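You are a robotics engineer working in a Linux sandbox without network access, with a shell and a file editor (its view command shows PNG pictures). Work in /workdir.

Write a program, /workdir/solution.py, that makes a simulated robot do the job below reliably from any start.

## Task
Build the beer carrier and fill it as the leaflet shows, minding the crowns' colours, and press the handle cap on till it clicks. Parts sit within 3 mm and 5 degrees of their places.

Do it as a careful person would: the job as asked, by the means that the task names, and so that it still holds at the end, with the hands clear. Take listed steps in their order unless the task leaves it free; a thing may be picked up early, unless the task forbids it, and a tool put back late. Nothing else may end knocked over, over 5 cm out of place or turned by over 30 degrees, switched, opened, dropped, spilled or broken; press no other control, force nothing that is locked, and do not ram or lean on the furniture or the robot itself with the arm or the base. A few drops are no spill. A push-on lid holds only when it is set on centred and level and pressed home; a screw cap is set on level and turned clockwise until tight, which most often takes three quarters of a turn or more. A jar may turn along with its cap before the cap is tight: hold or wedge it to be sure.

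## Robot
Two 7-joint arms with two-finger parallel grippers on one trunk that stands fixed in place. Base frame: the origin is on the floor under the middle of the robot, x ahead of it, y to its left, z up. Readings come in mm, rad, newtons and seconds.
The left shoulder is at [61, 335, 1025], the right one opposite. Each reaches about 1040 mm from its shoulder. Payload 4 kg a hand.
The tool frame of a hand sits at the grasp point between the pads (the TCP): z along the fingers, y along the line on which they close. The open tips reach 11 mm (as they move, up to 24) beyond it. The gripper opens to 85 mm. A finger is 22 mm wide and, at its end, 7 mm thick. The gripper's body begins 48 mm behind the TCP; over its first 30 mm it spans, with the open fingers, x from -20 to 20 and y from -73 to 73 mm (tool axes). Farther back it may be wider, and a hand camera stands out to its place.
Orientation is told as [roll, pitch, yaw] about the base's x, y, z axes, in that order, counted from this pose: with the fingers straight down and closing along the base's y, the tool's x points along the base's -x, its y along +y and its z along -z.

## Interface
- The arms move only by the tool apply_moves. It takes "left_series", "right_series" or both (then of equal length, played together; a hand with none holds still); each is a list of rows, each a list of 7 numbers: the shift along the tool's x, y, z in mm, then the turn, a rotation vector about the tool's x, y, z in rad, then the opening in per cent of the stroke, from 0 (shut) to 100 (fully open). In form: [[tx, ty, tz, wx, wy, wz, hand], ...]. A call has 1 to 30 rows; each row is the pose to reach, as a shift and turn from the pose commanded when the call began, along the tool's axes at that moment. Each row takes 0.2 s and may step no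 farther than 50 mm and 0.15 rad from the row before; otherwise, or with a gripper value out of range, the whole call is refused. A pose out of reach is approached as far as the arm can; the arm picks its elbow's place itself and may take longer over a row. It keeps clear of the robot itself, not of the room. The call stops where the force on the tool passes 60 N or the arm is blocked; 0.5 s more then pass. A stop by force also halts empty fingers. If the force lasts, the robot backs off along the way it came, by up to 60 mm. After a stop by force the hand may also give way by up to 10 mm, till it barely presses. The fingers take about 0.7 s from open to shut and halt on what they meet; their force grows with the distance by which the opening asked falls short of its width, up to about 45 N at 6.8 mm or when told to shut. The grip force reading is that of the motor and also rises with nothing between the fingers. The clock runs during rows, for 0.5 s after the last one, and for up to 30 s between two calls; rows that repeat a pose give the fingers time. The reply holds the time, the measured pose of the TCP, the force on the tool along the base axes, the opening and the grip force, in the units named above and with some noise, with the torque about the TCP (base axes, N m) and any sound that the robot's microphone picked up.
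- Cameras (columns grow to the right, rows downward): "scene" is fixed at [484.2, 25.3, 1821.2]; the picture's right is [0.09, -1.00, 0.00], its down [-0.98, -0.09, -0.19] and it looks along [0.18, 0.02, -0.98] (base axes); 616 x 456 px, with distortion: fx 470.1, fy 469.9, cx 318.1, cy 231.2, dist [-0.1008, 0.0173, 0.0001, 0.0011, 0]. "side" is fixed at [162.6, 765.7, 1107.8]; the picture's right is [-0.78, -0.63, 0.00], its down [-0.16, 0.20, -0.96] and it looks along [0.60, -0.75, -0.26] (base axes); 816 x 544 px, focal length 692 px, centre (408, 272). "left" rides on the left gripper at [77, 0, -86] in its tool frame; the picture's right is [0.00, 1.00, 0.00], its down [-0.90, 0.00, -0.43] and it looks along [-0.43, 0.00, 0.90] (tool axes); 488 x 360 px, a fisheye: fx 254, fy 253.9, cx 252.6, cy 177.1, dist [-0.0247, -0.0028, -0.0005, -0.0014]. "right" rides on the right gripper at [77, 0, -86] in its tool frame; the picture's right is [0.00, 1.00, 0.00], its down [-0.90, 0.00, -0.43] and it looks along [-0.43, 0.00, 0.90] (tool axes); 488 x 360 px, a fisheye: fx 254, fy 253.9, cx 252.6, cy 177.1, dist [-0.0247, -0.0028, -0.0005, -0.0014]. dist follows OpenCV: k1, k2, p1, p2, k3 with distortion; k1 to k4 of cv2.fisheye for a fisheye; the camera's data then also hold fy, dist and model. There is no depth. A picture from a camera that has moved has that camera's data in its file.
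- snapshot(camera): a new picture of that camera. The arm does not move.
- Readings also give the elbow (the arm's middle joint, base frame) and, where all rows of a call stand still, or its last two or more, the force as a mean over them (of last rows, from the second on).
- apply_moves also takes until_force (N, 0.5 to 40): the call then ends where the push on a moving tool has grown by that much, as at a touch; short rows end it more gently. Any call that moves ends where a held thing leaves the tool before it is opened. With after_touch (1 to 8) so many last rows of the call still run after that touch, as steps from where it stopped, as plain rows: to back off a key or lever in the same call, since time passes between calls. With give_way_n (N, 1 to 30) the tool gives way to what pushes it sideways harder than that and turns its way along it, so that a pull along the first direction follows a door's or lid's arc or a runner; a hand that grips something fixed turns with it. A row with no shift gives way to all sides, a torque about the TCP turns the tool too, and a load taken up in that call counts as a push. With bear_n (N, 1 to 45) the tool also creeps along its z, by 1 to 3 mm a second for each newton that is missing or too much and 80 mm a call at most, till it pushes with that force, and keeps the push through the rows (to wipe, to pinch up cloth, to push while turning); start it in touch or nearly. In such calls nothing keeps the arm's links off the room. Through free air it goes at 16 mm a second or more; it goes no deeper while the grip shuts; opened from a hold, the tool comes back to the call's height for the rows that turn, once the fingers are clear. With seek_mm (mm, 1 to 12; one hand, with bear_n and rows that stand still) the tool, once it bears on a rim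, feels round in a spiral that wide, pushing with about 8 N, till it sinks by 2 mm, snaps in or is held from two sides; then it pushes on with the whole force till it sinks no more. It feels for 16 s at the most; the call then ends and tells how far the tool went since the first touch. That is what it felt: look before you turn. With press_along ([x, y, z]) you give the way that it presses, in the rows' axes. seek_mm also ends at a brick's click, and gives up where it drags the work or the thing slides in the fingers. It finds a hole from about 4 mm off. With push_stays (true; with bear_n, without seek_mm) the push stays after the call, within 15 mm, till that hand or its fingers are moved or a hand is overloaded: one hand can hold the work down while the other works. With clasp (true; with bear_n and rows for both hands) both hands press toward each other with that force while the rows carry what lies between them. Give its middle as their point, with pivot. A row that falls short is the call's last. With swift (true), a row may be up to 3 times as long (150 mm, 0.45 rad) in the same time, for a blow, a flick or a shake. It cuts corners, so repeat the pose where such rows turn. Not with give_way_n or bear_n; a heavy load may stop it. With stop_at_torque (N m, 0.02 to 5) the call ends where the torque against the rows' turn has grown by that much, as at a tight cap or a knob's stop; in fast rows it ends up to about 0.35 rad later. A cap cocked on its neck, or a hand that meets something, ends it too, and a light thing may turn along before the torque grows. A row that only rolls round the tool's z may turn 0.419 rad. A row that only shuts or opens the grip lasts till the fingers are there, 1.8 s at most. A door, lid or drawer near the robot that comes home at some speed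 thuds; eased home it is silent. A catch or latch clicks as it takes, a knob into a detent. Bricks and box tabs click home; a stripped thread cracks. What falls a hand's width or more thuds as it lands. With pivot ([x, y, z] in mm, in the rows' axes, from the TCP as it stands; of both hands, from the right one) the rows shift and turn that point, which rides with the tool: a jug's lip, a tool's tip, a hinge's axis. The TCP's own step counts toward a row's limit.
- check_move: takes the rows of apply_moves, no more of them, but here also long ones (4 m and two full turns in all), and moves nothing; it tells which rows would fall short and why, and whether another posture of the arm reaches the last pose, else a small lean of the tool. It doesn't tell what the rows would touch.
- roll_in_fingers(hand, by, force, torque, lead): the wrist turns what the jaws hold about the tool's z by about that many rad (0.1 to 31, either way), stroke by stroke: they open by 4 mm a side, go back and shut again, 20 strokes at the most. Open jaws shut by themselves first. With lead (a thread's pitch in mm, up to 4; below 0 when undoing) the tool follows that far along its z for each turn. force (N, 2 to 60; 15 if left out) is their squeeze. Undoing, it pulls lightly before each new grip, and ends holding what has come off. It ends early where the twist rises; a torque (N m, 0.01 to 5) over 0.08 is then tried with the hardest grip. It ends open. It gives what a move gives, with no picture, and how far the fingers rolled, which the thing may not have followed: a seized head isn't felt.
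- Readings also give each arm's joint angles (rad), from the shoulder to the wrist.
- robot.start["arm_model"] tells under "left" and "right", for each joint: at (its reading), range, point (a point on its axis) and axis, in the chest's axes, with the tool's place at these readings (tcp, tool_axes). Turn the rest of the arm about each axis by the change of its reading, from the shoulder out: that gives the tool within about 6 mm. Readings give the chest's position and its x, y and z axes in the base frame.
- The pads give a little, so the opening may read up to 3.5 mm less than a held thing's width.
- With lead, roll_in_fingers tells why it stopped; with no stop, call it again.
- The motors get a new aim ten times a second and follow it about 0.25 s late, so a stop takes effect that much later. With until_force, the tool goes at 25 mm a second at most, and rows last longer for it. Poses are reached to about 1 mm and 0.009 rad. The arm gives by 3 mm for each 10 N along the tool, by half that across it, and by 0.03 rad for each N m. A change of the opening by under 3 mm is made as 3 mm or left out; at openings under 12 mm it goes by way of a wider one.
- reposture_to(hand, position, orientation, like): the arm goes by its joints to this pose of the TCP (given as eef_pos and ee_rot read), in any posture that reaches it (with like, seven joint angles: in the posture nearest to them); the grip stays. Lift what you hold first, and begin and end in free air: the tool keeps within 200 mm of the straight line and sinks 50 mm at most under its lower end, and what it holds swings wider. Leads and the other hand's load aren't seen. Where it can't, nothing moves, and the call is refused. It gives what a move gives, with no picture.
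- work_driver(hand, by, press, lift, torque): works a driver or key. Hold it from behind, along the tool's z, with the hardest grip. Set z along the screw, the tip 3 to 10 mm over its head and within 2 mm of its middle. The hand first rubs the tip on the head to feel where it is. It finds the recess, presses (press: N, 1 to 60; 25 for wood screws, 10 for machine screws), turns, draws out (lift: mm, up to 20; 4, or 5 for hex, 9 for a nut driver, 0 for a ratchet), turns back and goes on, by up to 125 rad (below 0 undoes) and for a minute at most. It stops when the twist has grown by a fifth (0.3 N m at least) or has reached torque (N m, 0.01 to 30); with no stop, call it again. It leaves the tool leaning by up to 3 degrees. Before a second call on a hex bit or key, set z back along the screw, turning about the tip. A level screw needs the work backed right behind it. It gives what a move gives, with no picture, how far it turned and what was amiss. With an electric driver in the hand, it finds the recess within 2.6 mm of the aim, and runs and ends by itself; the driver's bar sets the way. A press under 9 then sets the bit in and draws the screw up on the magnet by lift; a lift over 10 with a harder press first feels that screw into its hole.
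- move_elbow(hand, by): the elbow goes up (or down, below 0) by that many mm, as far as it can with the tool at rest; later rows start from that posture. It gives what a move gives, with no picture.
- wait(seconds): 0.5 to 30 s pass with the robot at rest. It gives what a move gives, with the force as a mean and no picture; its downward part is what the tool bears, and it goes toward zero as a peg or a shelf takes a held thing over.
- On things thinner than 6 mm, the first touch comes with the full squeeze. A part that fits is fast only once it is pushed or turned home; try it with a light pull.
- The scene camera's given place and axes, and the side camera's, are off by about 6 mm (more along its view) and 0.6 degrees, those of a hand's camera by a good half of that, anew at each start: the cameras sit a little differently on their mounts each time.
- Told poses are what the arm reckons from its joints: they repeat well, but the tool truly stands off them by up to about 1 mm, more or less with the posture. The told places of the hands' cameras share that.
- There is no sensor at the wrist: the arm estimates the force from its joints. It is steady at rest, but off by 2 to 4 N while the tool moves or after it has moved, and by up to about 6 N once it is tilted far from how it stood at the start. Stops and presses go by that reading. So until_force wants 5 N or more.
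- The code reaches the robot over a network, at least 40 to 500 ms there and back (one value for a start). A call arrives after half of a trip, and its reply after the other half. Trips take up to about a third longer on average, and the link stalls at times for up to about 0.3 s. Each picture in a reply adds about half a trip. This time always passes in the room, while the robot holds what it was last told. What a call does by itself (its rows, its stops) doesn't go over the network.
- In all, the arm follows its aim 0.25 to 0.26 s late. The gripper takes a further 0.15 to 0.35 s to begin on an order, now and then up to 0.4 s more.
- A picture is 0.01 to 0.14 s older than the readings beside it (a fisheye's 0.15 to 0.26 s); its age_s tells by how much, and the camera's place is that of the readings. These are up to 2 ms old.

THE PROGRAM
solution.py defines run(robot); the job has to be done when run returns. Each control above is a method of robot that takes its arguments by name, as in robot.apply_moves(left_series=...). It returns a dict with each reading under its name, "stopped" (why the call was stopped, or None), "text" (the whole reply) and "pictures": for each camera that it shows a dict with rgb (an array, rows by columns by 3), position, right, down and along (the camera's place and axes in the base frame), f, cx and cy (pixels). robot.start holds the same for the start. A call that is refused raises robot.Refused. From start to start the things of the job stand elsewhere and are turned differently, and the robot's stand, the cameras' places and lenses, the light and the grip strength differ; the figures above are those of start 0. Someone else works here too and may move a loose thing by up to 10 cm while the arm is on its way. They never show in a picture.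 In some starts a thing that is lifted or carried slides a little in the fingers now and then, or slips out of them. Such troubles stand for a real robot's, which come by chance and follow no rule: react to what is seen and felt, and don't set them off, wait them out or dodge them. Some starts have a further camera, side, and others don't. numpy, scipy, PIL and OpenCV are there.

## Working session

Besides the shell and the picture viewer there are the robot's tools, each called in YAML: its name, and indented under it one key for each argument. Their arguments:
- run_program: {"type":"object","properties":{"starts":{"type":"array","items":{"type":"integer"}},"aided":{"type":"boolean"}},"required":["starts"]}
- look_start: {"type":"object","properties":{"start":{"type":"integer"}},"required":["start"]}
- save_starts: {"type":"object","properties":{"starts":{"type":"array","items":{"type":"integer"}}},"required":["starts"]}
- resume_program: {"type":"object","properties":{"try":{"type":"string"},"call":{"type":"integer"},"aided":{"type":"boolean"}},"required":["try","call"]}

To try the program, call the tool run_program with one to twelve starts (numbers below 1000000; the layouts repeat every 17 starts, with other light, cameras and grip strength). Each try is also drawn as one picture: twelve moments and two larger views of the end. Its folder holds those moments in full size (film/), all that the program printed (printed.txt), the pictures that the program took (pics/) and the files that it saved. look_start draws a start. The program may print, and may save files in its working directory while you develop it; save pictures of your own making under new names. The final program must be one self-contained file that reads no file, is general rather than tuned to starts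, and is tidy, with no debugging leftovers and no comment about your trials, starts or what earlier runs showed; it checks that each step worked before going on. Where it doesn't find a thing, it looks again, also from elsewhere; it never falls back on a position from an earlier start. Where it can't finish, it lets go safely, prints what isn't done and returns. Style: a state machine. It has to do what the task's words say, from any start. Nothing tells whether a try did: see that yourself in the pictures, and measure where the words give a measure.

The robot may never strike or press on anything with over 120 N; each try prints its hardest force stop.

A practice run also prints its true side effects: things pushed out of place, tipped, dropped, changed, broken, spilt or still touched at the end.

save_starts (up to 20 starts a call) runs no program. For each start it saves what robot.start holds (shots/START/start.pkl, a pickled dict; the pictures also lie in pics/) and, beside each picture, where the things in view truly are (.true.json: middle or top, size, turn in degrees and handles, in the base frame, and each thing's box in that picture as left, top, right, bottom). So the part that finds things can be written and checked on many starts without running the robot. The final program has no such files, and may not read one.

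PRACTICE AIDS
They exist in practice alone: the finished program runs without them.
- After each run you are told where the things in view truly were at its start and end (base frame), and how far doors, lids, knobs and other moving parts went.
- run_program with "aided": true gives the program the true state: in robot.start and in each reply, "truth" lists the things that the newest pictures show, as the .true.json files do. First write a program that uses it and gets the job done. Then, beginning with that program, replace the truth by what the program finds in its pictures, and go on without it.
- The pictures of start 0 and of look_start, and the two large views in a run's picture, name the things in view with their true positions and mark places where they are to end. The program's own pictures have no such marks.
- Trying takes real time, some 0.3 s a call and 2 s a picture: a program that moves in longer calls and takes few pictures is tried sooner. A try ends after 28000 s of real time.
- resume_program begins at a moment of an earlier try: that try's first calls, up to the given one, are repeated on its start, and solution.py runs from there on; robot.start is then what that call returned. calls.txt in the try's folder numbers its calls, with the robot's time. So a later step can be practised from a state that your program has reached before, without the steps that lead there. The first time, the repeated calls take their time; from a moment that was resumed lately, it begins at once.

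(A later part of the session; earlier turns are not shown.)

```bash
cd /workdir; cat dev/p3_models.py dev/p4_fitting.py
```

```text
# ----------------------------------------------------------------------------
# The kit's parts and the gripper
# ----------------------------------------------------------------------------

TABLE_Z = 740.0


def floor_solid():
    tenons = [Prism([(end * x, side * 36 + y) for x, y in
                     ((96, -15), (129, -15), (132, -13), (132, 13), (129, 15), (96, 15))], 15, 24,
                    holes=[rectangle(end * 105.4, end * 118.4, side * 36 - 6.5, side * 36 + 6.5)])
              for end in (1, -1) for side in (1, -1)]
    return Solid([block(-96, 96, -63, 63, 0, 24)] + tenons)


def panel_solid():
    crown = [(24 * math.cos(a), 223 + 24 * math.sin(a)) for a in np.radians(np.linspace(12.9, 90, 8))]
    half = [(85, 0), (85, 99), (71.1, 99), (71.1, 69), (63.9, 69), (63.9, 99), (52, 99)] + crown[:-1] + [(0, 247)]
    holes = [rectangle(side * 36 - 15.6, side * 36 + 15.6, 14.4, 24.6) for side in (1, -1)]
    return Solid([Prism(mirrored(half), -4.5, 4.5, ALONG_Y, holes + [circle(10, 0, 223)])])


def board_solid(length, from_below, from_above, gap_below=7.2):
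    outline = [(-length / 2, 0)]
    for x in from_below:
        outline += [(x - gap_below / 2, 0), (x - gap_below / 2, 30), (x + gap_below / 2, 30), (x + gap_below / 2, 0)]
    outline += [(length / 2, 0), (length / 2, 60)]
    for x in reversed(from_above):
        outline += [(x + 3.6, 60), (x + 3.6, 30), (x - 3.6, 30), (x - 3.6, 60)]
    return Solid([Prism(outline + [(-length / 2, 60)], -3, 3, ALONG_Y)])


def linkage(gap):
    """How far the fingertips have come forward at an opening, and where the outer knuckle is (y, z)."""
    across = 37 - (85.4 - gap) / 2
    ahead = math.sqrt(57.5 ** 2 - across ** 2) - 44
    swing = math.atan2(44 + ahead, across) - math.atan2(44, 37) - 0.117
    return ahead, np.array([30.6 + 31.7 * math.cos(swing), -83.5 + 31.7 * math.sin(swing)])


@functools.lru_cache(maxsize=None)
def gripper_solid(gap, pad):
    """What the hand hides from a camera, in tool axes, at an opening and grown by pad."""
    (z, knuckle), y = linkage(gap), gap / 2
    tip = rectangle(y - pad, y + 7.5 + pad, z - 27, z + 11 + pad)
    link = [(y - pad, z - 26 + pad), (y + 14 + pad, z - 23 + pad), (y + 31 + pad, z - 36 + pad),
            (knuckle[0] + 8 + pad, knuckle[1]), (knuckle[0], -92), (4, -92), (6 - pad, -72), (y - pad, z - 37)]
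    prisms = [block(-20 - pad, 20 + pad, -38, 38, -100, -63 + pad), block(-60, -30, -25, 25, -128, -78),
              Prism(circle(40, corners=12), -150, -98), Prism(circle(48, corners=12), -350, -150)]
    for side in (1, -1):
        prisms.append(Prism([(side * u, v) for u, v in tip], -11 - pad, 11 + pad, ALONG_X))
        prisms.append(Prism([(side * u, v) for u, v in link], -19.5 - pad, 19.5 + pad, ALONG_X))
    return Solid(prisms)


@functools.lru_cache(maxsize=None)
def gripper_balls(gap):
    """Balls (centre and radius, tool axes) that cover the hand and the wrist at an opening."""
    (z, knuckle), y = linkage(gap), gap / 2
    finger = [(x, y + 3.7, z + 7.3 - 7.5 * i, 3.9) for x in (-7.5, 0, 7.5) for i in range(5)]
    finger += [(x, y + u, z - v, 6) for x in (-8, 0, 8) for u, v in ((7, 31), (16, 35), (25, 40))]
    for share in (0.25, 0.5, 0.75, 1.0):
        u, v = np.array([y + 25, z - 40]) * (1 - share) + knuckle * share
        finger += [(x, u, v, 7.5) for x in (-12, 0, 12)]
    finger += [(x, y + 7 + (6 - y) * share, z - 33 - (44 + z) * share, 7) for x in (-13, 13) for share in (0.15, 0.4, 0.65)]
    half = finger + [(0, 22, -83, 21), (0, 42, -85, 16), (-46, 11, -92, 16), (-46, 11, -114, 16),
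                     (64, 26, -154, 25)]
    middle = [(0, 0, -82, 21), (0, 0, -130, 42), (80, 0, -99, 22), (52, 0, -116, 12), (60, 0, -154, 26)]
    middle += [(0, 0, -165 - 30 * i, 48) for i in range(5)]
    return np.array(half + [(x, -u, v, r) for x, u, v, r in half] + middle, float)


FINGER_HULL = np.array([(0, y, z, 26) for y in (-48, -16, 16, 48) for z in (-50, -25, 0)], float)
FLOOR = floor_solid()
PANEL = panel_solid()
RAIL = board_solid(244, (-100.5, 100.5), (-33, 33), 10.2)
CROSS_DIVIDER = board_solid(164, (-67.5, 67.5), (0,))
LONG_DIVIDER = board_solid(191, (-33, 33), ())

PEG = Solid([block(-11, 11, -6, 6, 24, 47), block(-6, 6, -6, 6, 0, 24)])
BOTTLE = Solid([Prism(circle(27.5), 0, 105), Prism(circle(20), 105, 130, drawn=False), Prism(circle(12), 130, 163), Prism(circle(14), 163, 170)])
HANDLE = Solid([Prism(circle(14), -20, 0, ALONG_X), Prism(circle(8), 0, 230, ALONG_X)])
CAP = Solid([Prism(circle(14), 0, 22)])
RACK = Solid([block(-149, 149, -134, 134, 0, 9)])
MAT = Solid([block(-153.5, 153.5, -134, 134, 0, 9)])
TABLE = Solid([block(490, 1280, -590, 650, 690, TABLE_Z), block(-200, 1000, -1200, -590, 0, 930)])
LEAFLET = Solid([Prism([(0, 0), (160, 0), (135, 268)], -210, 210, ALONG_Y)])
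# ----------------------------------------------------------------------------
# Fitting solids to the edges in pictures
# ----------------------------------------------------------------------------

PROFILE_STEP = 0.5


class EdgeMatch:
    """The visible edge samples of one thing in one view, with the picture's contrast across them."""

    def __init__(self, view, thing, scenery, reach):
        self.view, self.thing = view, thing
        rows = thing.solid.edges
        eye = view.pose[:3, 3]
        sight = unit(apply(inverse(thing.pose), eye) - rows[:, :3])
        faces = np.c_[(sight * rows[:, 6:9]).sum(1), (sight * rows[:, 9:12]).sum(1)] > 0
        outline = faces[:, 0] != faces[:, 1]
        points = apply(thing.pose, rows[:, :3])
        seen = (outline | (faces[:, 0] & (rows[:, 12] > 0))) & view.shows(view.project(points))
        lifted = apply(thing.pose, rows[:, :3] + 0.15 * (rows[:, 6:9] + rows[:, 9:12]) + 0.3 * sight)
        for other in [thing] + [t for t in scenery if t is not thing] + view.hands:
            if seen.any():
                seen[seen] = ~other.blocks(lifted[seen], eye)
        rows, points, outline = rows[seen], points[seen], outline[seen]
        pixels = view.project(points)
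        along = view.project(apply(thing.pose, rows[:, :3] + 0.5 * rows[:, 3:6])) - pixels
        keep = np.linalg.norm(along, axis=1) > 0.06
        along = unit(along)
        normal = np.c_[-along[:, 1], along[:, 0]]
        keep &= ~self.crowded(pixels, along, normal, outline)
        self.local, self.pixels, self.normal = rows[keep, :3], pixels[keep], normal[keep]
        self.outline, self.rows = outline[keep], rows[keep]
        self.count = int(keep.sum())
        if self.count:
            self.read_profiles(along[keep], reach)

    @staticmethod
    def crowded(pixels, along, normal, outline):
        """Samples so close beside a parallel edge that the two blur into one."""
        rel = pixels[None] - pixels[:, None]
        across = np.abs(np.einsum("ijk,ik->ij", rel, normal))
        beside = (np.abs(np.einsum("ijk,ik->ij", rel, along)) < 4) & (np.abs(along @ along.T) > 0.95)
        differs = outline[None] != outline[:, None]
        return (beside & (across < 2.5) & (across > 0.6) & (differs | (across > 1.2))).any(1)

    def read_profiles(self, along, reach):
        self.steps = np.arange(-reach, reach + 0.01, PROFILE_STEP)
        wide = np.arange(-reach - 1, reach + 1.01, PROFILE_STEP)
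        line = self.pixels[:, None] + wide[:, None] * self.normal[:, None]
        colour = sum(self.view.colours(line + s * along[:, None]) for s in (-1.2, 0, 1.2)) / 3
        slope = (colour[:, 4:] - colour[:, :-4] + colour[:, 3:-1] - colour[:, 1:-3]) / 3
        level = colour[:, 2:-2].mean(-1)
        size = np.linalg.norm(slope, axis=-1) * np.sqrt(130 / (level + 30))
        before, here, after = size[:, :-2], size[:, 1:-1], size[:, 2:]
        nearby = cv2.dilate(size.astype(np.float32), np.ones((1, 11), np.uint8))[:, 1:-1]
        peak = (here >= before) & (here > after) & (here > 3.0) & (here > 0.4 * nearby)
        bend = np.minimum(before - 2 * here + after, -1e-6)
        self.places = self.steps[1:-1] + PROFILE_STEP * np.clip((before - after) / (2 * bend), -0.5, 0.5)
        self.strength = peak * here ** 2 / (here ** 2 + 9.0 ** 2)

    def slopes(self):
        """Normal offsets at the present poses, and their change with the thing's and the camera's pose."""
        to_camera = inverse(self.view.pose) @ self.thing.pose
        local = apply(to_camera, self.local)
        pixels = self.view.pixels(local)
        moved = np.stack([self.view.pixels(local + 0.05 * axis) for axis in np.eye(3)], 1)
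        by_camera = ((moved - pixels[:, None]) * self.normal[:, None]).sum(-1) / 0.05
        by_thing = by_camera @ to_camera[:3, :3]
        return (((pixels - self.pixels) * self.normal).sum(1),
                np.c_[by_thing, np.cross(self.local, by_thing)],
                -np.c_[by_camera, np.cross(local, by_camera)])

    def nearest(self, offsets, width):
        """For each sample the miss to the likeliest edge near the offset, and that edge's weight."""
        miss = self.places - offsets[:, None]
        weight = self.strength * np.exp(-0.5 * (miss / width) ** 2)
        best = weight.argmax(1)[:, None]
        return np.take_along_axis(miss, best, 1)[:, 0], np.take_along_axis(weight, best, 1)[:, 0]

    def evidence(self, width):
        """How much each place on the profiles looks like an edge, above that profile's average."""
        spread = np.zeros((self.count, len(self.steps)), np.float32)
        spread[:, 1:-1] = self.strength
        span = int(3 * width / PROFILE_STEP)
        padded = np.pad(spread, ((0, 0), (span, span)))
        for i in range(2 * span + 1):
            gain = math.exp(-0.5 * ((i - span) * PROFILE_STEP / width) ** 2)
            spread = np.maximum(spread, gain * padded[:, i:i + len(self.steps)])
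        return spread - spread.mean(1, keepdims=True)


def matches_of(views, things, scenery, reach):
    found = [EdgeMatch(view, thing, scenery, reach) for view in views for thing in things]
    return [match for match in found if match.count >= 4]


def search(views, thing, scenery, spans, width=1.3):
    """Move the thing to the best of a grid of poses; spans are its half ranges along and about its axes."""
    spans = np.asarray(spans, float)
    probes = matches_of(views, [thing], scenery, 2)
    if not probes:
        return
    speeds = np.vstack([m.slopes()[1] for m in probes]) * spans
    reach = float(np.clip(np.ceil(np.percentile(np.abs(speeds).sum(1), 90)) + 3, 5, 60))
    counts = np.ceil(np.percentile(np.abs(speeds), 90, axis=0) / (1.2 * width))
    while np.prod(2 * counts + 1) > 12000:
        counts, width = np.ceil(counts * 0.8), width / 0.8
    axes = [np.linspace(-1, 1, 2 * int(n) + 1) if n else np.zeros(1) for n in counts]
    grid = np.stack(np.meshgrid(*axes, indexing="ij"), -1).reshape(-1, 6)
    score = np.zeros(len(grid), np.float32)
    for match in matches_of(views, [thing], scenery, reach):
        table = np.pad(match.evidence(width), ((0, 0), (1, 1)))
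        speed = (match.slopes()[1] * spans / PROFILE_STEP).astype(np.float32)
        index = (grid.astype(np.float32) @ speed.T + (reach / PROFILE_STEP + 1.5)).astype(np.int32)
        score += table[np.arange(match.count), np.clip(index, 0, table.shape[1] - 1)].sum(1)
    score -= 0.03 * score.max() * (grid ** 2).sum(1)
    thing.pose = thing.pose @ nudge(grid[score.argmax()] * spans)


def refine(views, loose, scenery, mounts=None, widths=(2.0, 1.2, 0.8), play=(0.4, 0.0015)):
    """Least-squares fit of things and cameras to the edges.

    loose maps each thing to its expected pose and the six spreads around that; play is how far
    each view may be off. With mounts (by camera name), these are fitted as well."""
    things = list(loose)
    names = sorted({v.name for v in views}) if mounts is not None else []
    slot = {key: 6 * i for i, key in enumerate(things + list(views) + names)}
    slack = {view: np.zeros(6) for view in views}
    base = {view: view.pose for view in views}
    for width in widths:
        matches = matches_of(views, things, scenery, math.ceil(2 * width + 2))
        for _ in range(4):
            normal, right = np.zeros((6 * len(slot),) * 2), np.zeros(6 * len(slot))

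            def expect(key, miss, spread):
                part = slice(slot[key], slot[key] + 6)
                firmness = 1 / np.maximum(spread, 1e-5) ** 2
                normal[part, part] += np.diag(firmness)
                right[part] += firmness * miss

            for thing, (expected, spread) in loose.items():
                expect(thing, offset(thing.pose, expected), np.asarray(spread, float))
            for view in views:
                expect(view, -slack[view], np.repeat(play, 3))
            for name in names:
                expect(name, offset(mounts[name], np.eye(4)), np.repeat((3.0, 0.006), 3))
            for match in matches:
                offsets, by_thing, by_camera = match.slopes()
                miss, weight = match.nearest(offsets, width)
                keys = [match.thing, match.view] + ([match.view.name] if names else [])
                slopes = np.hstack([by_thing] + [by_camera] * (len(keys) - 1))
                index = np.concatenate([slot[key] + np.arange(6) for key in keys])
                weighted = slopes.T * weight / 0.7 ** 2
                normal[np.ix_(index, index)] += weighted @ slopes
                right[index] += weighted @ miss
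            step = np.linalg.solve(normal, right)
            for thing in things:
                thing.pose = thing.pose @ nudge(step[slot[thing]:][:6])
            for name in names:
                mounts[name] = mounts[name] @ nudge(step[slot[name]:][:6])
            for view in views:
                slack[view] += step[slot[view]:][:6]
                view.pose = (view.told @ mounts[view.name] if names else base[view]) @ nudge(slack[view])
    return np.linalg.inv(normal)


def agreement(views, thing, scenery):
    """The share of the thing's visible outline that lies on edges in the pictures, and its length."""
    weights = [m.nearest(np.zeros(m.count), 0.9)[1][m.outline] for m in matches_of(views, [thing], scenery, 4)]
    weights = np.concatenate(weights + [np.zeros(0)])
    return (float(np.mean(weights > 0.25)) if len(weights) else 0.0), len(weights)
```

```bash
cd /workdir; cat dev/p5_arms.py; cat dev/lib.py dev/lm.py dev/fake.py
```

```text
# ----------------------------------------------------------------------------
# Arms: kinematics, clearance and moves
# ----------------------------------------------------------------------------

class Trouble(Exception):
    """A step did not work as it should; it may be tried again."""


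class Slipped(Trouble):
    """The thing in the hand has left it."""


def euler_rotation(axis, angles):
    return Rotation.from_euler(axis, np.reshape(angles, (-1, 1))).as_matrix()


class Kinematics:
    """The seven-joint arm; every method takes many postures or poses at once."""

    def __init__(self, start, hand):
        model, chest = start["arm_model"][hand], np.array(start["chest position"])
        self.home, self.limits = np.array(model["at"]), np.array(model["range"])
        self.points, self.axes = np.array(model["point"]) + chest, unit(np.array(model["axis"]))
        self.tool = pose(np.array(model["tcp"]) + chest,
                         Rotation.from_matrix(np.array(model["tool_axes"]).T).as_matrix())
        self.cross = np.cross(self.axes[:, None], np.eye(3)).transpose(0, 2, 1)
        tool, points, axes = (a[0] for a in self.forward(np.zeros((1, 7))))
        self.senses = np.sign(axes[:, 1] + axes[:, 2])
        self.shoulder, self.stretched = points[1], tool[:3, :3]
        self.upper, self.fore, self.hand = np.diff([points[1, 2], points[3, 2], points[5, 2], tool[2, 3]])

    def forward(self, postures):
        """Tool poses, and a point on each joint's axis with that axis."""
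        count = len(postures)
        rotation, origin = np.tile(np.eye(3), (count, 1, 1)), np.zeros((count, 3))
        points, axes = np.empty((count, 7, 3)), np.empty((count, 7, 3))
        for i in range(7):
            points[:, i], axes[:, i] = rotation @ self.points[i] + origin, rotation @ self.axes[i]
            angle = (postures[:, i] - self.home[i])[:, None, None]
            k = self.cross[i]
            rotation = rotation @ (np.eye(3) + np.sin(angle) * k + (1 - np.cos(angle)) * (k @ k))
            origin = points[:, i] - rotation @ self.points[i]
        tools = np.tile(np.eye(4), (count, 1, 1))
        tools[:, :3, :3], tools[:, :3, 3] = rotation @ self.tool[:3, :3], rotation @ self.tool[:3, 3] + origin
        return tools, points, axes

    def reach(self, postures, goal, rounds=3):
        """Move the joints as little as it takes to the goal, as the arm itself does; also tells success."""
        for done in range(rounds + 1):
            tools, points, axes = self.forward(postures)
            turns = Rotation.from_matrix(goal[:3, :3] @ tools[:, :3, :3].transpose(0, 2, 1)).as_rotvec()
            miss = np.c_[(goal[:3, 3] - tools[:, :3, 3]) / 300, turns]
            if done < rounds:
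                slopes = np.concatenate([np.cross(axes, tools[:, None, :3, 3] - points) / 300, axes], 2)
                gram = slopes.transpose(0, 2, 1) @ slopes + 2e-4 * np.eye(6)
                postures = postures + (slopes @ np.linalg.solve(gram, miss[..., None]))[..., 0]
        inside = ((postures > self.limits[:, 0] + 0.06) & (postures < self.limits[:, 1] - 0.06)).all(1)
        return postures, inside & (np.linalg.norm(miss, axis=1) < 0.004)

    def postures(self, goal):
        """Postures for a tool pose with the elbow on the upper side, the easiest first, and their strain."""
        wrist = goal[:3, 3] - self.hand * goal[:3, 2]
        span = np.linalg.norm(wrist - self.shoulder)
        if not 200 < span < self.upper + self.fore - 5:
            return np.zeros((0, 7)), np.zeros(0)
        way = (wrist - self.shoulder) / span
        along = (span ** 2 + self.upper ** 2 - self.fore ** 2) / (2 * span)
        above = unit(UP - way[2] * way)
        swivel = np.radians([0, 15, -15, 30, -30, 45, -45, 65, -65])
        upper = along * way + math.sqrt(self.upper ** 2 - along ** 2) * (
            np.cos(swivel)[:, None] * above + np.sin(swivel)[:, None] * np.cross(way, above))
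        q = np.zeros((len(swivel), 7))
        ahead = np.where(upper @ (way * [1, 1, 0]) < 0, -1, 1)
        q[:, 0] = np.arctan2(ahead * upper[:, 1], ahead * upper[:, 0])
        q[:, 1] = ahead * np.arccos(upper[:, 2] / self.upper)
        frame = euler_rotation("z", q[:, 0]) @ euler_rotation("y", q[:, 1])
        fore = np.einsum("nij,ni->nj", frame, (span * way - upper) / self.fore)
        q[:, 2], q[:, 3] = np.arctan2(fore[:, 1], fore[:, 0]), np.arccos(np.clip(fore[:, 2], -1, 1))
        frame = frame @ euler_rotation("z", q[:, 2]) @ euler_rotation("y", q[:, 3])
        rest = frame.transpose(0, 2, 1) @ goal[:3, :3] @ self.stretched.T
        q[:, 4] = np.arctan2(rest[:, 1, 2], rest[:, 0, 2])
        q[:, 5] = np.arccos(np.clip(rest[:, 2, 2], -1, 1))
        q[:, 6] = np.arctan2(rest[:, 2, 1], -rest[:, 2, 0])
        q = np.vstack([q, q * [1, 1, 1, 1, 1, -1, 1] + [0, 0, 0, 0, np.pi, 0, np.pi]])
        q, reached = self.reach(wrap(q * self.senses, 2 * np.pi), goal)
        room = np.minimum(q - self.limits[:, 0], self.limits[:, 1] - q)
        strain = (np.tile(swivel, 2) ** 2 + 0.08 * q[:, 4] ** 2 + 0.3 * q[:, 2] ** 2
                  + 8 * (np.maximum(0.45 - room, 0) ** 2).sum(1) + 10 * np.maximum(0.4 - np.abs(q[:, 5]), 0) ** 2)
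        order = [i for i in np.argsort(strain) if reached[i]]
        return q[order], strain[order]


def between(a, b, share):
    return a @ nudge(offset(a, b) * share)


def stations(a, b, step=25.0, turn_step=0.12):
    """Poses along the straight way from a to b, without a."""
    way = offset(a, b)
    count = max(1, math.ceil(np.linalg.norm(way[:3]) / step), math.ceil(np.linalg.norm(way[3:]) / turn_step))
    return [a @ nudge(way * (i + 1) / count) for i in range(count)]


def crowding(things, balls):
    """The least gap between things and balls (rows of centre and radius), told up to 30 mm."""
    return min([thing.clearance(balls) for thing in things] + [30.0])


class Arm:
    """One arm of the rig with its hand, and what that holds."""

    def __init__(self, rig, name):
        self.rig, self.name = rig, name
        self.kinematics = Kinematics(rig.reading, name)
        self.opening = min(100.0, self.gap / 0.85)
        self.held, self.hold = None, None

    @property
    def tool(self):
        axes = Rotation.from_euler("xyz", self.rig.reading[self.name + "_ee_rot"]).as_matrix() @ TOOL_AT_REST
        return pose(self.rig.reading[self.name + "_eef_pos"], axes)

    @property
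    def posture(self):
        return np.array(self.rig.reading[self.name + "_joint angles"], float)

    @property
    def gap(self):
        return self.rig.reading[self.name + "_finger_gap"]

    @property
    def force(self):
        return np.array(self.rig.reading[self.name + "_wrist_force"], float)

    @property
    def other(self):
        return self.rig.left if self is self.rig.right else self.rig.right

    def outline(self):
        return Thing(self.name, gripper_solid(round(self.gap), 2.5), self.tool)

    # -- clearance --

    def balls(self, postures, gap=None, tools=None):
        """Balls that cover the hand and the arm in each posture."""
        reckoned, joints, _ = self.kinematics.forward(postures)
        tools = reckoned if tools is None else np.asarray(tools)
        hand = gripper_balls(round(self.gap if gap is None else gap))
        centres = [hand[:, :3] @ tools[:, :3, :3].transpose(0, 2, 1) + tools[:, None, :3, 3]]
        radii = [hand[:, 3]]
        for a, b, count in ((5, 3, 9), (3, 1, 9)):
            shares = np.linspace(0, 1, count)[:, None]
            centres.append(joints[:, a, None] * (1 - shares) + joints[:, b, None] * shares)
            radii.append(np.r_[72.0, np.full(count - 1, 58.0)])
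        centres = np.concatenate(centres, 1)
        return np.concatenate([centres, np.tile(np.concatenate(radii), (len(centres), 1))[..., None]], 2)

    def clearance(self, postures, gap=None, tools=None, spare=(), load=True):
        """The least gap that the arm and its load leave in these postures, leaving out the spared things."""
        balls = self.balls(postures, gap, tools).reshape(-1, 4)
        if self.held is not None and load:
            tools = self.kinematics.forward(postures)[0] if tools is None else np.asarray(tools)
            skin = apply(self.hold, self.held.solid.skin)
            skin = (skin @ tools[:, :3, :3].transpose(0, 2, 1) + tools[:, None, :3, 3]).reshape(-1, 3)
            balls = np.vstack([balls, np.c_[skin, np.zeros(len(skin))]])
        things = [t for t in self.rig.things if t is not self.held and t not in spare]
        least = crowding(things, balls)
        theirs = self.other.balls(self.other.posture[None])[0]
        theirs = np.vstack([theirs[theirs[:, 3] > 12], np.c_[apply(self.other.tool, FINGER_HULL[:, :3]), FINGER_HULL[:, 3]]])
        near = ((balls[:, :3] > theirs[:, :3].min(0) - 160) & (balls[:, :3] < theirs[:, :3].max(0) + 160)).all(1)
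        if near.any():
            apart = cdist(balls[near, :3], theirs[:, :3]) - balls[near, 3:] - theirs[:, 3]
            least = min(least, apart.min() - 10)
        return least

    def follow(self, posture, poses):
        """The postures along straight moves through the poses, and the tool at each; None if it can't."""
        tools = [poses[0]] + [t for a, b in zip(poses, poses[1:]) for t in stations(a, b, 12.0)]
        path = [posture[None]]
        for tool in tools[1:]:
            following, reached = self.kinematics.reach(path[-1], tool, 2)
            if not reached[0] or np.abs(following - path[-1]).max() > 0.3:
                return None
            path.append(following)
        return np.vstack(path), tools

    def options(self, ways, gap=None, spare=(), margin=2.0):
        """Yield index and first posture of each way (a cost and poses to pass) that is clear, best first."""
        ranked = []
        for index, (cost, poses) in enumerate(ways):
            for posture, strain in zip(*self.kinematics.postures(poses[0])):
                ranked.append((cost + strain + 0.1 * np.abs(posture - self.posture).max(), index, posture))
        ranked.sort(key=lambda entry: entry[0])
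        blocked = set()
        hand = gripper_balls(round(self.gap if gap is None else gap))
        things = [t for t in self.rig.things if t is not self.held and t not in spare]
        for _, index, posture in ranked:
            poses = ways[index][1]
            if index not in blocked and crowding(
                    things, np.vstack([np.c_[apply(t, hand[:, :3]), hand[:, 3]] for t in poses])) < margin:
                blocked.add(index)
            path = None if index in blocked else self.follow(posture, poses)
            if path and self.clearance(path[0], gap, path[1], spare, load=False) >= margin:
                yield index, posture

    def route(self, goal, margin=12.0):
        """Postures that lead to the goal posture by moves of the joints, or None."""
        nodes = [self.posture, goal]
        levels = [min(margin, self.clearance(q[None]) - 1.5) for q in nodes]
        if self.passable(*nodes, *levels, margin):
            return goal[None]
        nodes = np.array(nodes + [q for q in self.detours(*nodes) if self.clearance(q[None]) > margin])
        places = self.kinematics.forward(nodes)[0][:, :3, 3]
        lengths = cdist(nodes, nodes) + cdist(places, places) / 300 + 0.4
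        lengths[0, 1] = np.inf
        checked = set()
        for _ in range(150):
            total, before = dijkstra(lengths, indices=0, return_predecessors=True)
            if not np.isfinite(total[1]):
                break
            chain = [1]
            while chain[0] != 0:
                chain.insert(0, before[chain[0]])
            for a, b in zip(chain, chain[1:]):
                first, last = (levels[i] if i < 2 else margin for i in (a, b))
                if (a, b) not in checked and not self.passable(nodes[a], nodes[b], first, last, margin):
                    lengths[a, b] = np.inf
                    break
                checked.add((a, b))
            else:
                return nodes[chain[1:]]
        return None

    def detours(self, first, last):
        """Postures above, behind and between two others."""
        ends = self.kinematics.forward(np.array([first, last]))[0]
        vias = []
        for like, end in zip((first, last), ends):
            vias += [(like, shift(x, 0, z) @ end) for x, z in ((0, 50), (0, 110), (-60, 60), (-60, 170), (-150, 240))]
            vias += [(like, end @ shift(z=-70)), (like, shift(z=70) @ end @ shift(z=-120))]
        for share in (0.3, 0.5, 0.7):
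            like = first + share * (last - first)
            middle = self.kinematics.forward(like[None])[0][0]
            middle[:3, 3] = between(*ends, share)[:3, 3]
            if self.held is not None:
                lean = np.cross(middle[:3, :3] @ between(*ends, share)[2, :3], UP)
                middle[:3, :3] = Rotation.from_rotvec(lean).as_matrix() @ middle[:3, :3]
            vias += [(like, shift(x, 0, z) @ middle) for x, z in ((0, 30), (-60, 120), (-150, 200))]
        for like, via in vias:
            postures, strain = self.kinematics.postures(via)
            if len(postures):
                yield postures[(np.abs(postures - like).sum(1) + 0.3 * strain).argmin()]

    def passable(self, a, b, first, last, margin):
        """Whether the joints may go straight from a to b; near the ends smaller gaps will do."""
        coarse = self.kinematics.forward(a + np.linspace(0, 1, 9)[:, None] * (b - a))[0]
        places = coarse[:, :3, 3]
        straight = places[0] + np.linspace(0, 1, 9)[:, None] * (places[-1] - places[0])
        if np.linalg.norm(places - straight, axis=1).max() > 150 or places[:, 2].min() < straight[:, 2].min() - 35:
            return False
        if self.held is not None:
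            ups = (coarse @ self.hold)[:, :3, :3].transpose(0, 2, 1) @ UP
            swing = np.arccos(np.clip(ups @ ups[[0, -1]].T, -1, 1))
            if swing.sum(1).max() > swing[0, 1] + 0.45:
                return False
        length = np.linalg.norm(np.diff(places, axis=0), axis=1).sum() + 120 * np.abs(b - a).max()
        shares = np.linspace(0, 1, int(length / 14) + 3)
        path = a + shares[:, None] * (b - a)
        zones = np.where(shares * length < 45, 0, np.where((1 - shares) * length < 45, 2, 1))
        return all(self.clearance(path[zones == zone]) >= least
                   for zone, least in ((1, margin), (0, min(first, last)), (2, last)) if (zones == zone).any())

    # -- moves --

    def travel(self, ways, gap=None, spare=(), margin=2.0):
        """Go to the beginning of the best of the ways that is clear; returns its poses."""
        for tried, (index, posture) in enumerate(self.options(ways, gap, spare, margin)):
            chain = self.route(posture)
            if chain is not None:
                goals = list(self.kinematics.forward(chain)[0][:-1]) + [ways[index][1][0]]
                for like, goal in zip(chain, goals):
                    angles = Rotation.from_matrix(goal[:3, :3] @ TOOL_AT_REST).as_euler("xyz")
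                    self.rig.call("reposture_to", hand=self.name, position=goal[:3, 3].tolist(),
                                  orientation=angles.tolist(), like=like.tolist())
                    self.check_hold()
                    if np.linalg.norm(self.tool[:3, 3] - goal[:3, 3]) > 8:
                        raise Trouble(f"the {self.name} arm was stopped on its way")
                return ways[index][1]
            if tried >= 10:
                break
        raise Trouble(f"the {self.name} arm finds no clear way")

    def line(self, goal, step=25.0, **guard):
        """Move straight to the pose, by step mm a row; returns why the move was stopped, if it was."""
        while True:
            start = self.tool
            ahead = stations(start, goal, step)
            rows = [offset(start, t).tolist() + [self.opening] for t in ahead[:30]]
            stopped = self.rig.call("apply_moves", **{self.name + "_series": rows}, **guard)["stopped"]
            self.check_hold()
            if stopped or len(ahead) <= 30:
                return stopped

    def settle(self, goal, within=0.25):
        """Correct the pose in free air till it reads as asked."""
        for _ in range(3):
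            self.rig.call("wait", seconds=0.5)
            miss = offset(self.tool, goal)
            if np.linalg.norm(miss[:3]) < within and np.linalg.norm(miss[3:]) < 0.012 * within:
                break
            self.line(goal)

    def open_to(self, gap):
        self.opening = min(100.0, gap / 0.85)
        if gap > self.gap + 2:
            self.held = None
        self.rig.call("apply_moves", **{self.name + "_series": [[0.0] * 6 + [self.opening]] * 2})

    def check_hold(self):
        if self.held is not None:
            self.held.pose = self.tool @ self.hold
            if self.gap < self.width - 3.0:
                thing, self.held = self.held, None
                raise Slipped(f"the {thing.name} slipped out of the {self.name} hand")

    def take_hold(self, thing):
        self.held, self.hold, self.width = thing, inverse(self.tool) @ thing.pose, self.gap


class Rig:
    """The robot, its newest readings and the things that are known to be round it."""

    def __init__(self, robot):
        self.robot, self.reading = robot, robot.start
        self.left, self.right = Arm(self, "left"), Arm(self, "right")
        self.mounts = {"left": np.eye(4), "right": np.eye(4)}
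        self.things = []
        self.moved = True

    def call(self, control, **arguments):
        try:
            self.reading = getattr(self.robot, control)(**arguments)
        except self.robot.Refused as refusal:
            raise Trouble(f"{control} was refused: {refusal}") from refusal
        self.moved = control != "wait"
        return self.reading

    def view(self, camera):
        if self.moved:
            self.call("wait", seconds=0.5)
        picture = self.robot.snapshot(camera=camera)["pictures"][camera]
        view = View(camera, picture, self.mounts.get(camera))
        view.hands = [self.left.outline(), self.right.outline()]
        return view
import glob,os
_d=os.path.dirname(os.path.abspath(__file__))
for _f in sorted(glob.glob(_d+'/p[0-9]_*.py')):
    exec(compile(open(_f).read(),_f,'exec'))
import pickle,json
np.set_printoptions(precision=2,suppress=True,linewidth=170)
def toolpose(st,n): return pose(st[n+'_eef_pos'],Rotation.from_euler('xyz',st[n+'_ee_rot']).as_matrix()@TOOL_AT_REST)
def logview(d,mounts=None):
    v=View(d['cam'],d,None if mounts is None else mounts.get(d['cam']))
    v.hands=[Thing(n,gripper_solid(round(d['state'][n+'_finger_gap']),2.5),toolpose(d['state'],n)) for n in('left','right')]
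    return v
def pngview(path,mounts=None):
    d=json.load(open(path[:-4]+'.json')); d['rgb']=cv2.imread(path)[...,::-1].copy()
    n=path[:-4].split('_')[-1]; v=View(n,d,None if mounts is None else mounts.get(n))
    if n in('left','right'):
        M=pose([77,0,-86],Rotation.from_matrix(np.array([[0,1,0],[-.9023,0,-.431],[-.431,0,.9023]]).T).as_matrix())
        v.hands=[Thing(n,gripper_solid(85,2.5),v.told@inverse(M))]
    return v
def draw(view,things,scenery,scale=2,width=.9,label=''):
    im=cv2.resize(np.clip(view.image,0,255).astype(np.uint8)[...,::-1],None,fx=scale,fy=scale,interpolation=cv2.INTER_CUBIC)
    for m in matches_of([view],things,scenery,4):
        miss,w=m.nearest(np.zeros(m.count),width)
        for p,ww,o in zip(m.pixels,w,m.outline):
            c=tuple(int(round(x*8)) for x in (p+.5)*scale-.5)
            cv2.circle(im,c,8,((255,0,0) if o else (255,255,0)) if ww>.25 else ((0,0,255) if o else (255,0,255)),-1,cv2.LINE_AA,3)
    cv2.putText(im,label,(5,18),0,.6,(0,255,255),2)
    return im
def sheet(ims,out,cols):
    h=max(i.shape[0] for i in ims);w=max(i.shape[1] for i in ims)
    ims=[np.pad(i,((0,h-i.shape[0]),(0,w-i.shape[1]),(0,0))) for i in ims]
    while len(ims)%cols: ims.append(np.zeros_like(ims[0]))
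    cv2.imwrite(out,np.vstack([np.hstack(ims[i:i+cols]) for i in range(0,len(ims),cols)]))
def show(t): 
    return f"{t[:3,3]} rpy {Rotation.from_matrix(t[:3,:3]).as_euler('xyz',degrees=True)}"
def ortho(view,T,xr,yr,ppm=5,grid=10,plane='xz',at=0):
    xs=np.arange(xr[0],xr[1],1/ppm); ys=np.arange(yr[1],yr[0],-1/ppm)
    X,Y=np.meshgrid(xs,ys); Z=X*0+at
    P=np.stack({'xz':[X,Z,Y],'xy':[X,Y,Z],'yz':[Z,X,Y]}[plane],-1)
    im=np.ascontiguousarray(np.clip(view.colours(view.project(apply(T,P))),0,255).astype(np.uint8)[...,::-1])
    if grid:
        for x in np.arange(np.ceil(xr[0]/grid)*grid,xr[1],grid):
            for y in np.arange(np.ceil(yr[0]/grid)*grid,yr[1],grid):
                c=(int(round((x-xr[0])*ppm)),int(round((yr[1]-y)*ppm)))
                cv2.circle(im,c,1,(255,255,0) if x*y else (0,0,255),-1)
            cv2.putText(im,str(int(x)),(int((x-xr[0])*ppm)-10,12),0,.35,(0,255,255),1)
        for y in np.arange(np.ceil(yr[0]/grid)*grid,yr[1],grid): cv2.putText(im,str(int(y)),(0,int((yr[1]-y)*ppm)+4),0,.35,(0,255,255),1)
    return im
import pickle,sys,cv2,numpy as np
def lm(log,idx,out,cols=3,scale=1.25):
    ims=[]
    for i in idx:
        im=cv2.resize(log[i]['rgb'][...,::-1],(int(488*scale),int(360*scale)),interpolation=cv2.INTER_CUBIC)
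        cv2.putText(im,f"{i} {log[i].get('tag','')}",(5,18),0,.6,(0,255,255),2); ims.append(im)
    while len(ims)%cols: ims.append(np.zeros_like(ims[0]))
    cv2.imwrite(out,np.vstack([np.hstack(ims[i:i+cols]) for i in range(0,len(ims),cols)]))
if __name__=='__main__':
    log=pickle.load(open(sys.argv[1],'rb')); lm(log,[int(x) for x in sys.argv[5:]],sys.argv[2],int(sys.argv[3]),float(sys.argv[4]))
"""Kinematic stand-in for the robot, to check plans without the simulator."""
from lib import *
class Fake:
    class Refused(Exception): pass
    def __init__(s,n):
        s.start=pickle.load(open(f'/workdir/shots/{n}/start.pkl','rb')); s.st=dict(s.start)
        s.start['truth']=json.load(open(f'/workdir/shots/{n}/pics/000_scene.true.json'))['things']
        s.K={h:Kinematics(s.start,h) for h in('left','right')}; s.calls=0
    def put(s,h,q):
        T=s.K[h].forward(q[None])[0][0]; s.st=dict(s.st); s.calls+=1
        s.st[h+'_joint angles']=q.tolist(); s.st[h+'_eef_pos']=T[:3,3].tolist()
        s.st[h+'_ee_rot']=Rotation.from_matrix(T[:3,:3]@TOOL_AT_REST).as_euler('xyz').tolist(); return s.st
    def reposture_to(s,hand,position,orientation,like):
        T=pose(position,Rotation.from_euler('xyz',orientation).as_matrix()@TOOL_AT_REST)
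        return s.put(hand,s.K[hand].reach(np.array([like]),T)[0][0])
    def apply_moves(s,left_series=None,right_series=None,**k):
        for h,rows in(('left',left_series),('right',right_series)):
            if rows:
                T=toolpose(s.st,h); q=np.array([s.st[h+'_joint angles']])
                for r in rows:
                    q,ok=s.K[h].reach(q,T@nudge(np.array(r[:6])),5)
                    if not ok[0]: print('FAKE: row not reached',h,q)
                s.put(h,q[0]); s.st[h+'_finger_gap']=max(rows[-1][6]*.85,6)
        return s.st
    def wait(s,seconds): return s.st
    def snapshot(s,camera):
        return {'pictures':{camera:s.start['pictures'][camera]},'truth':s.start['truth']}
```

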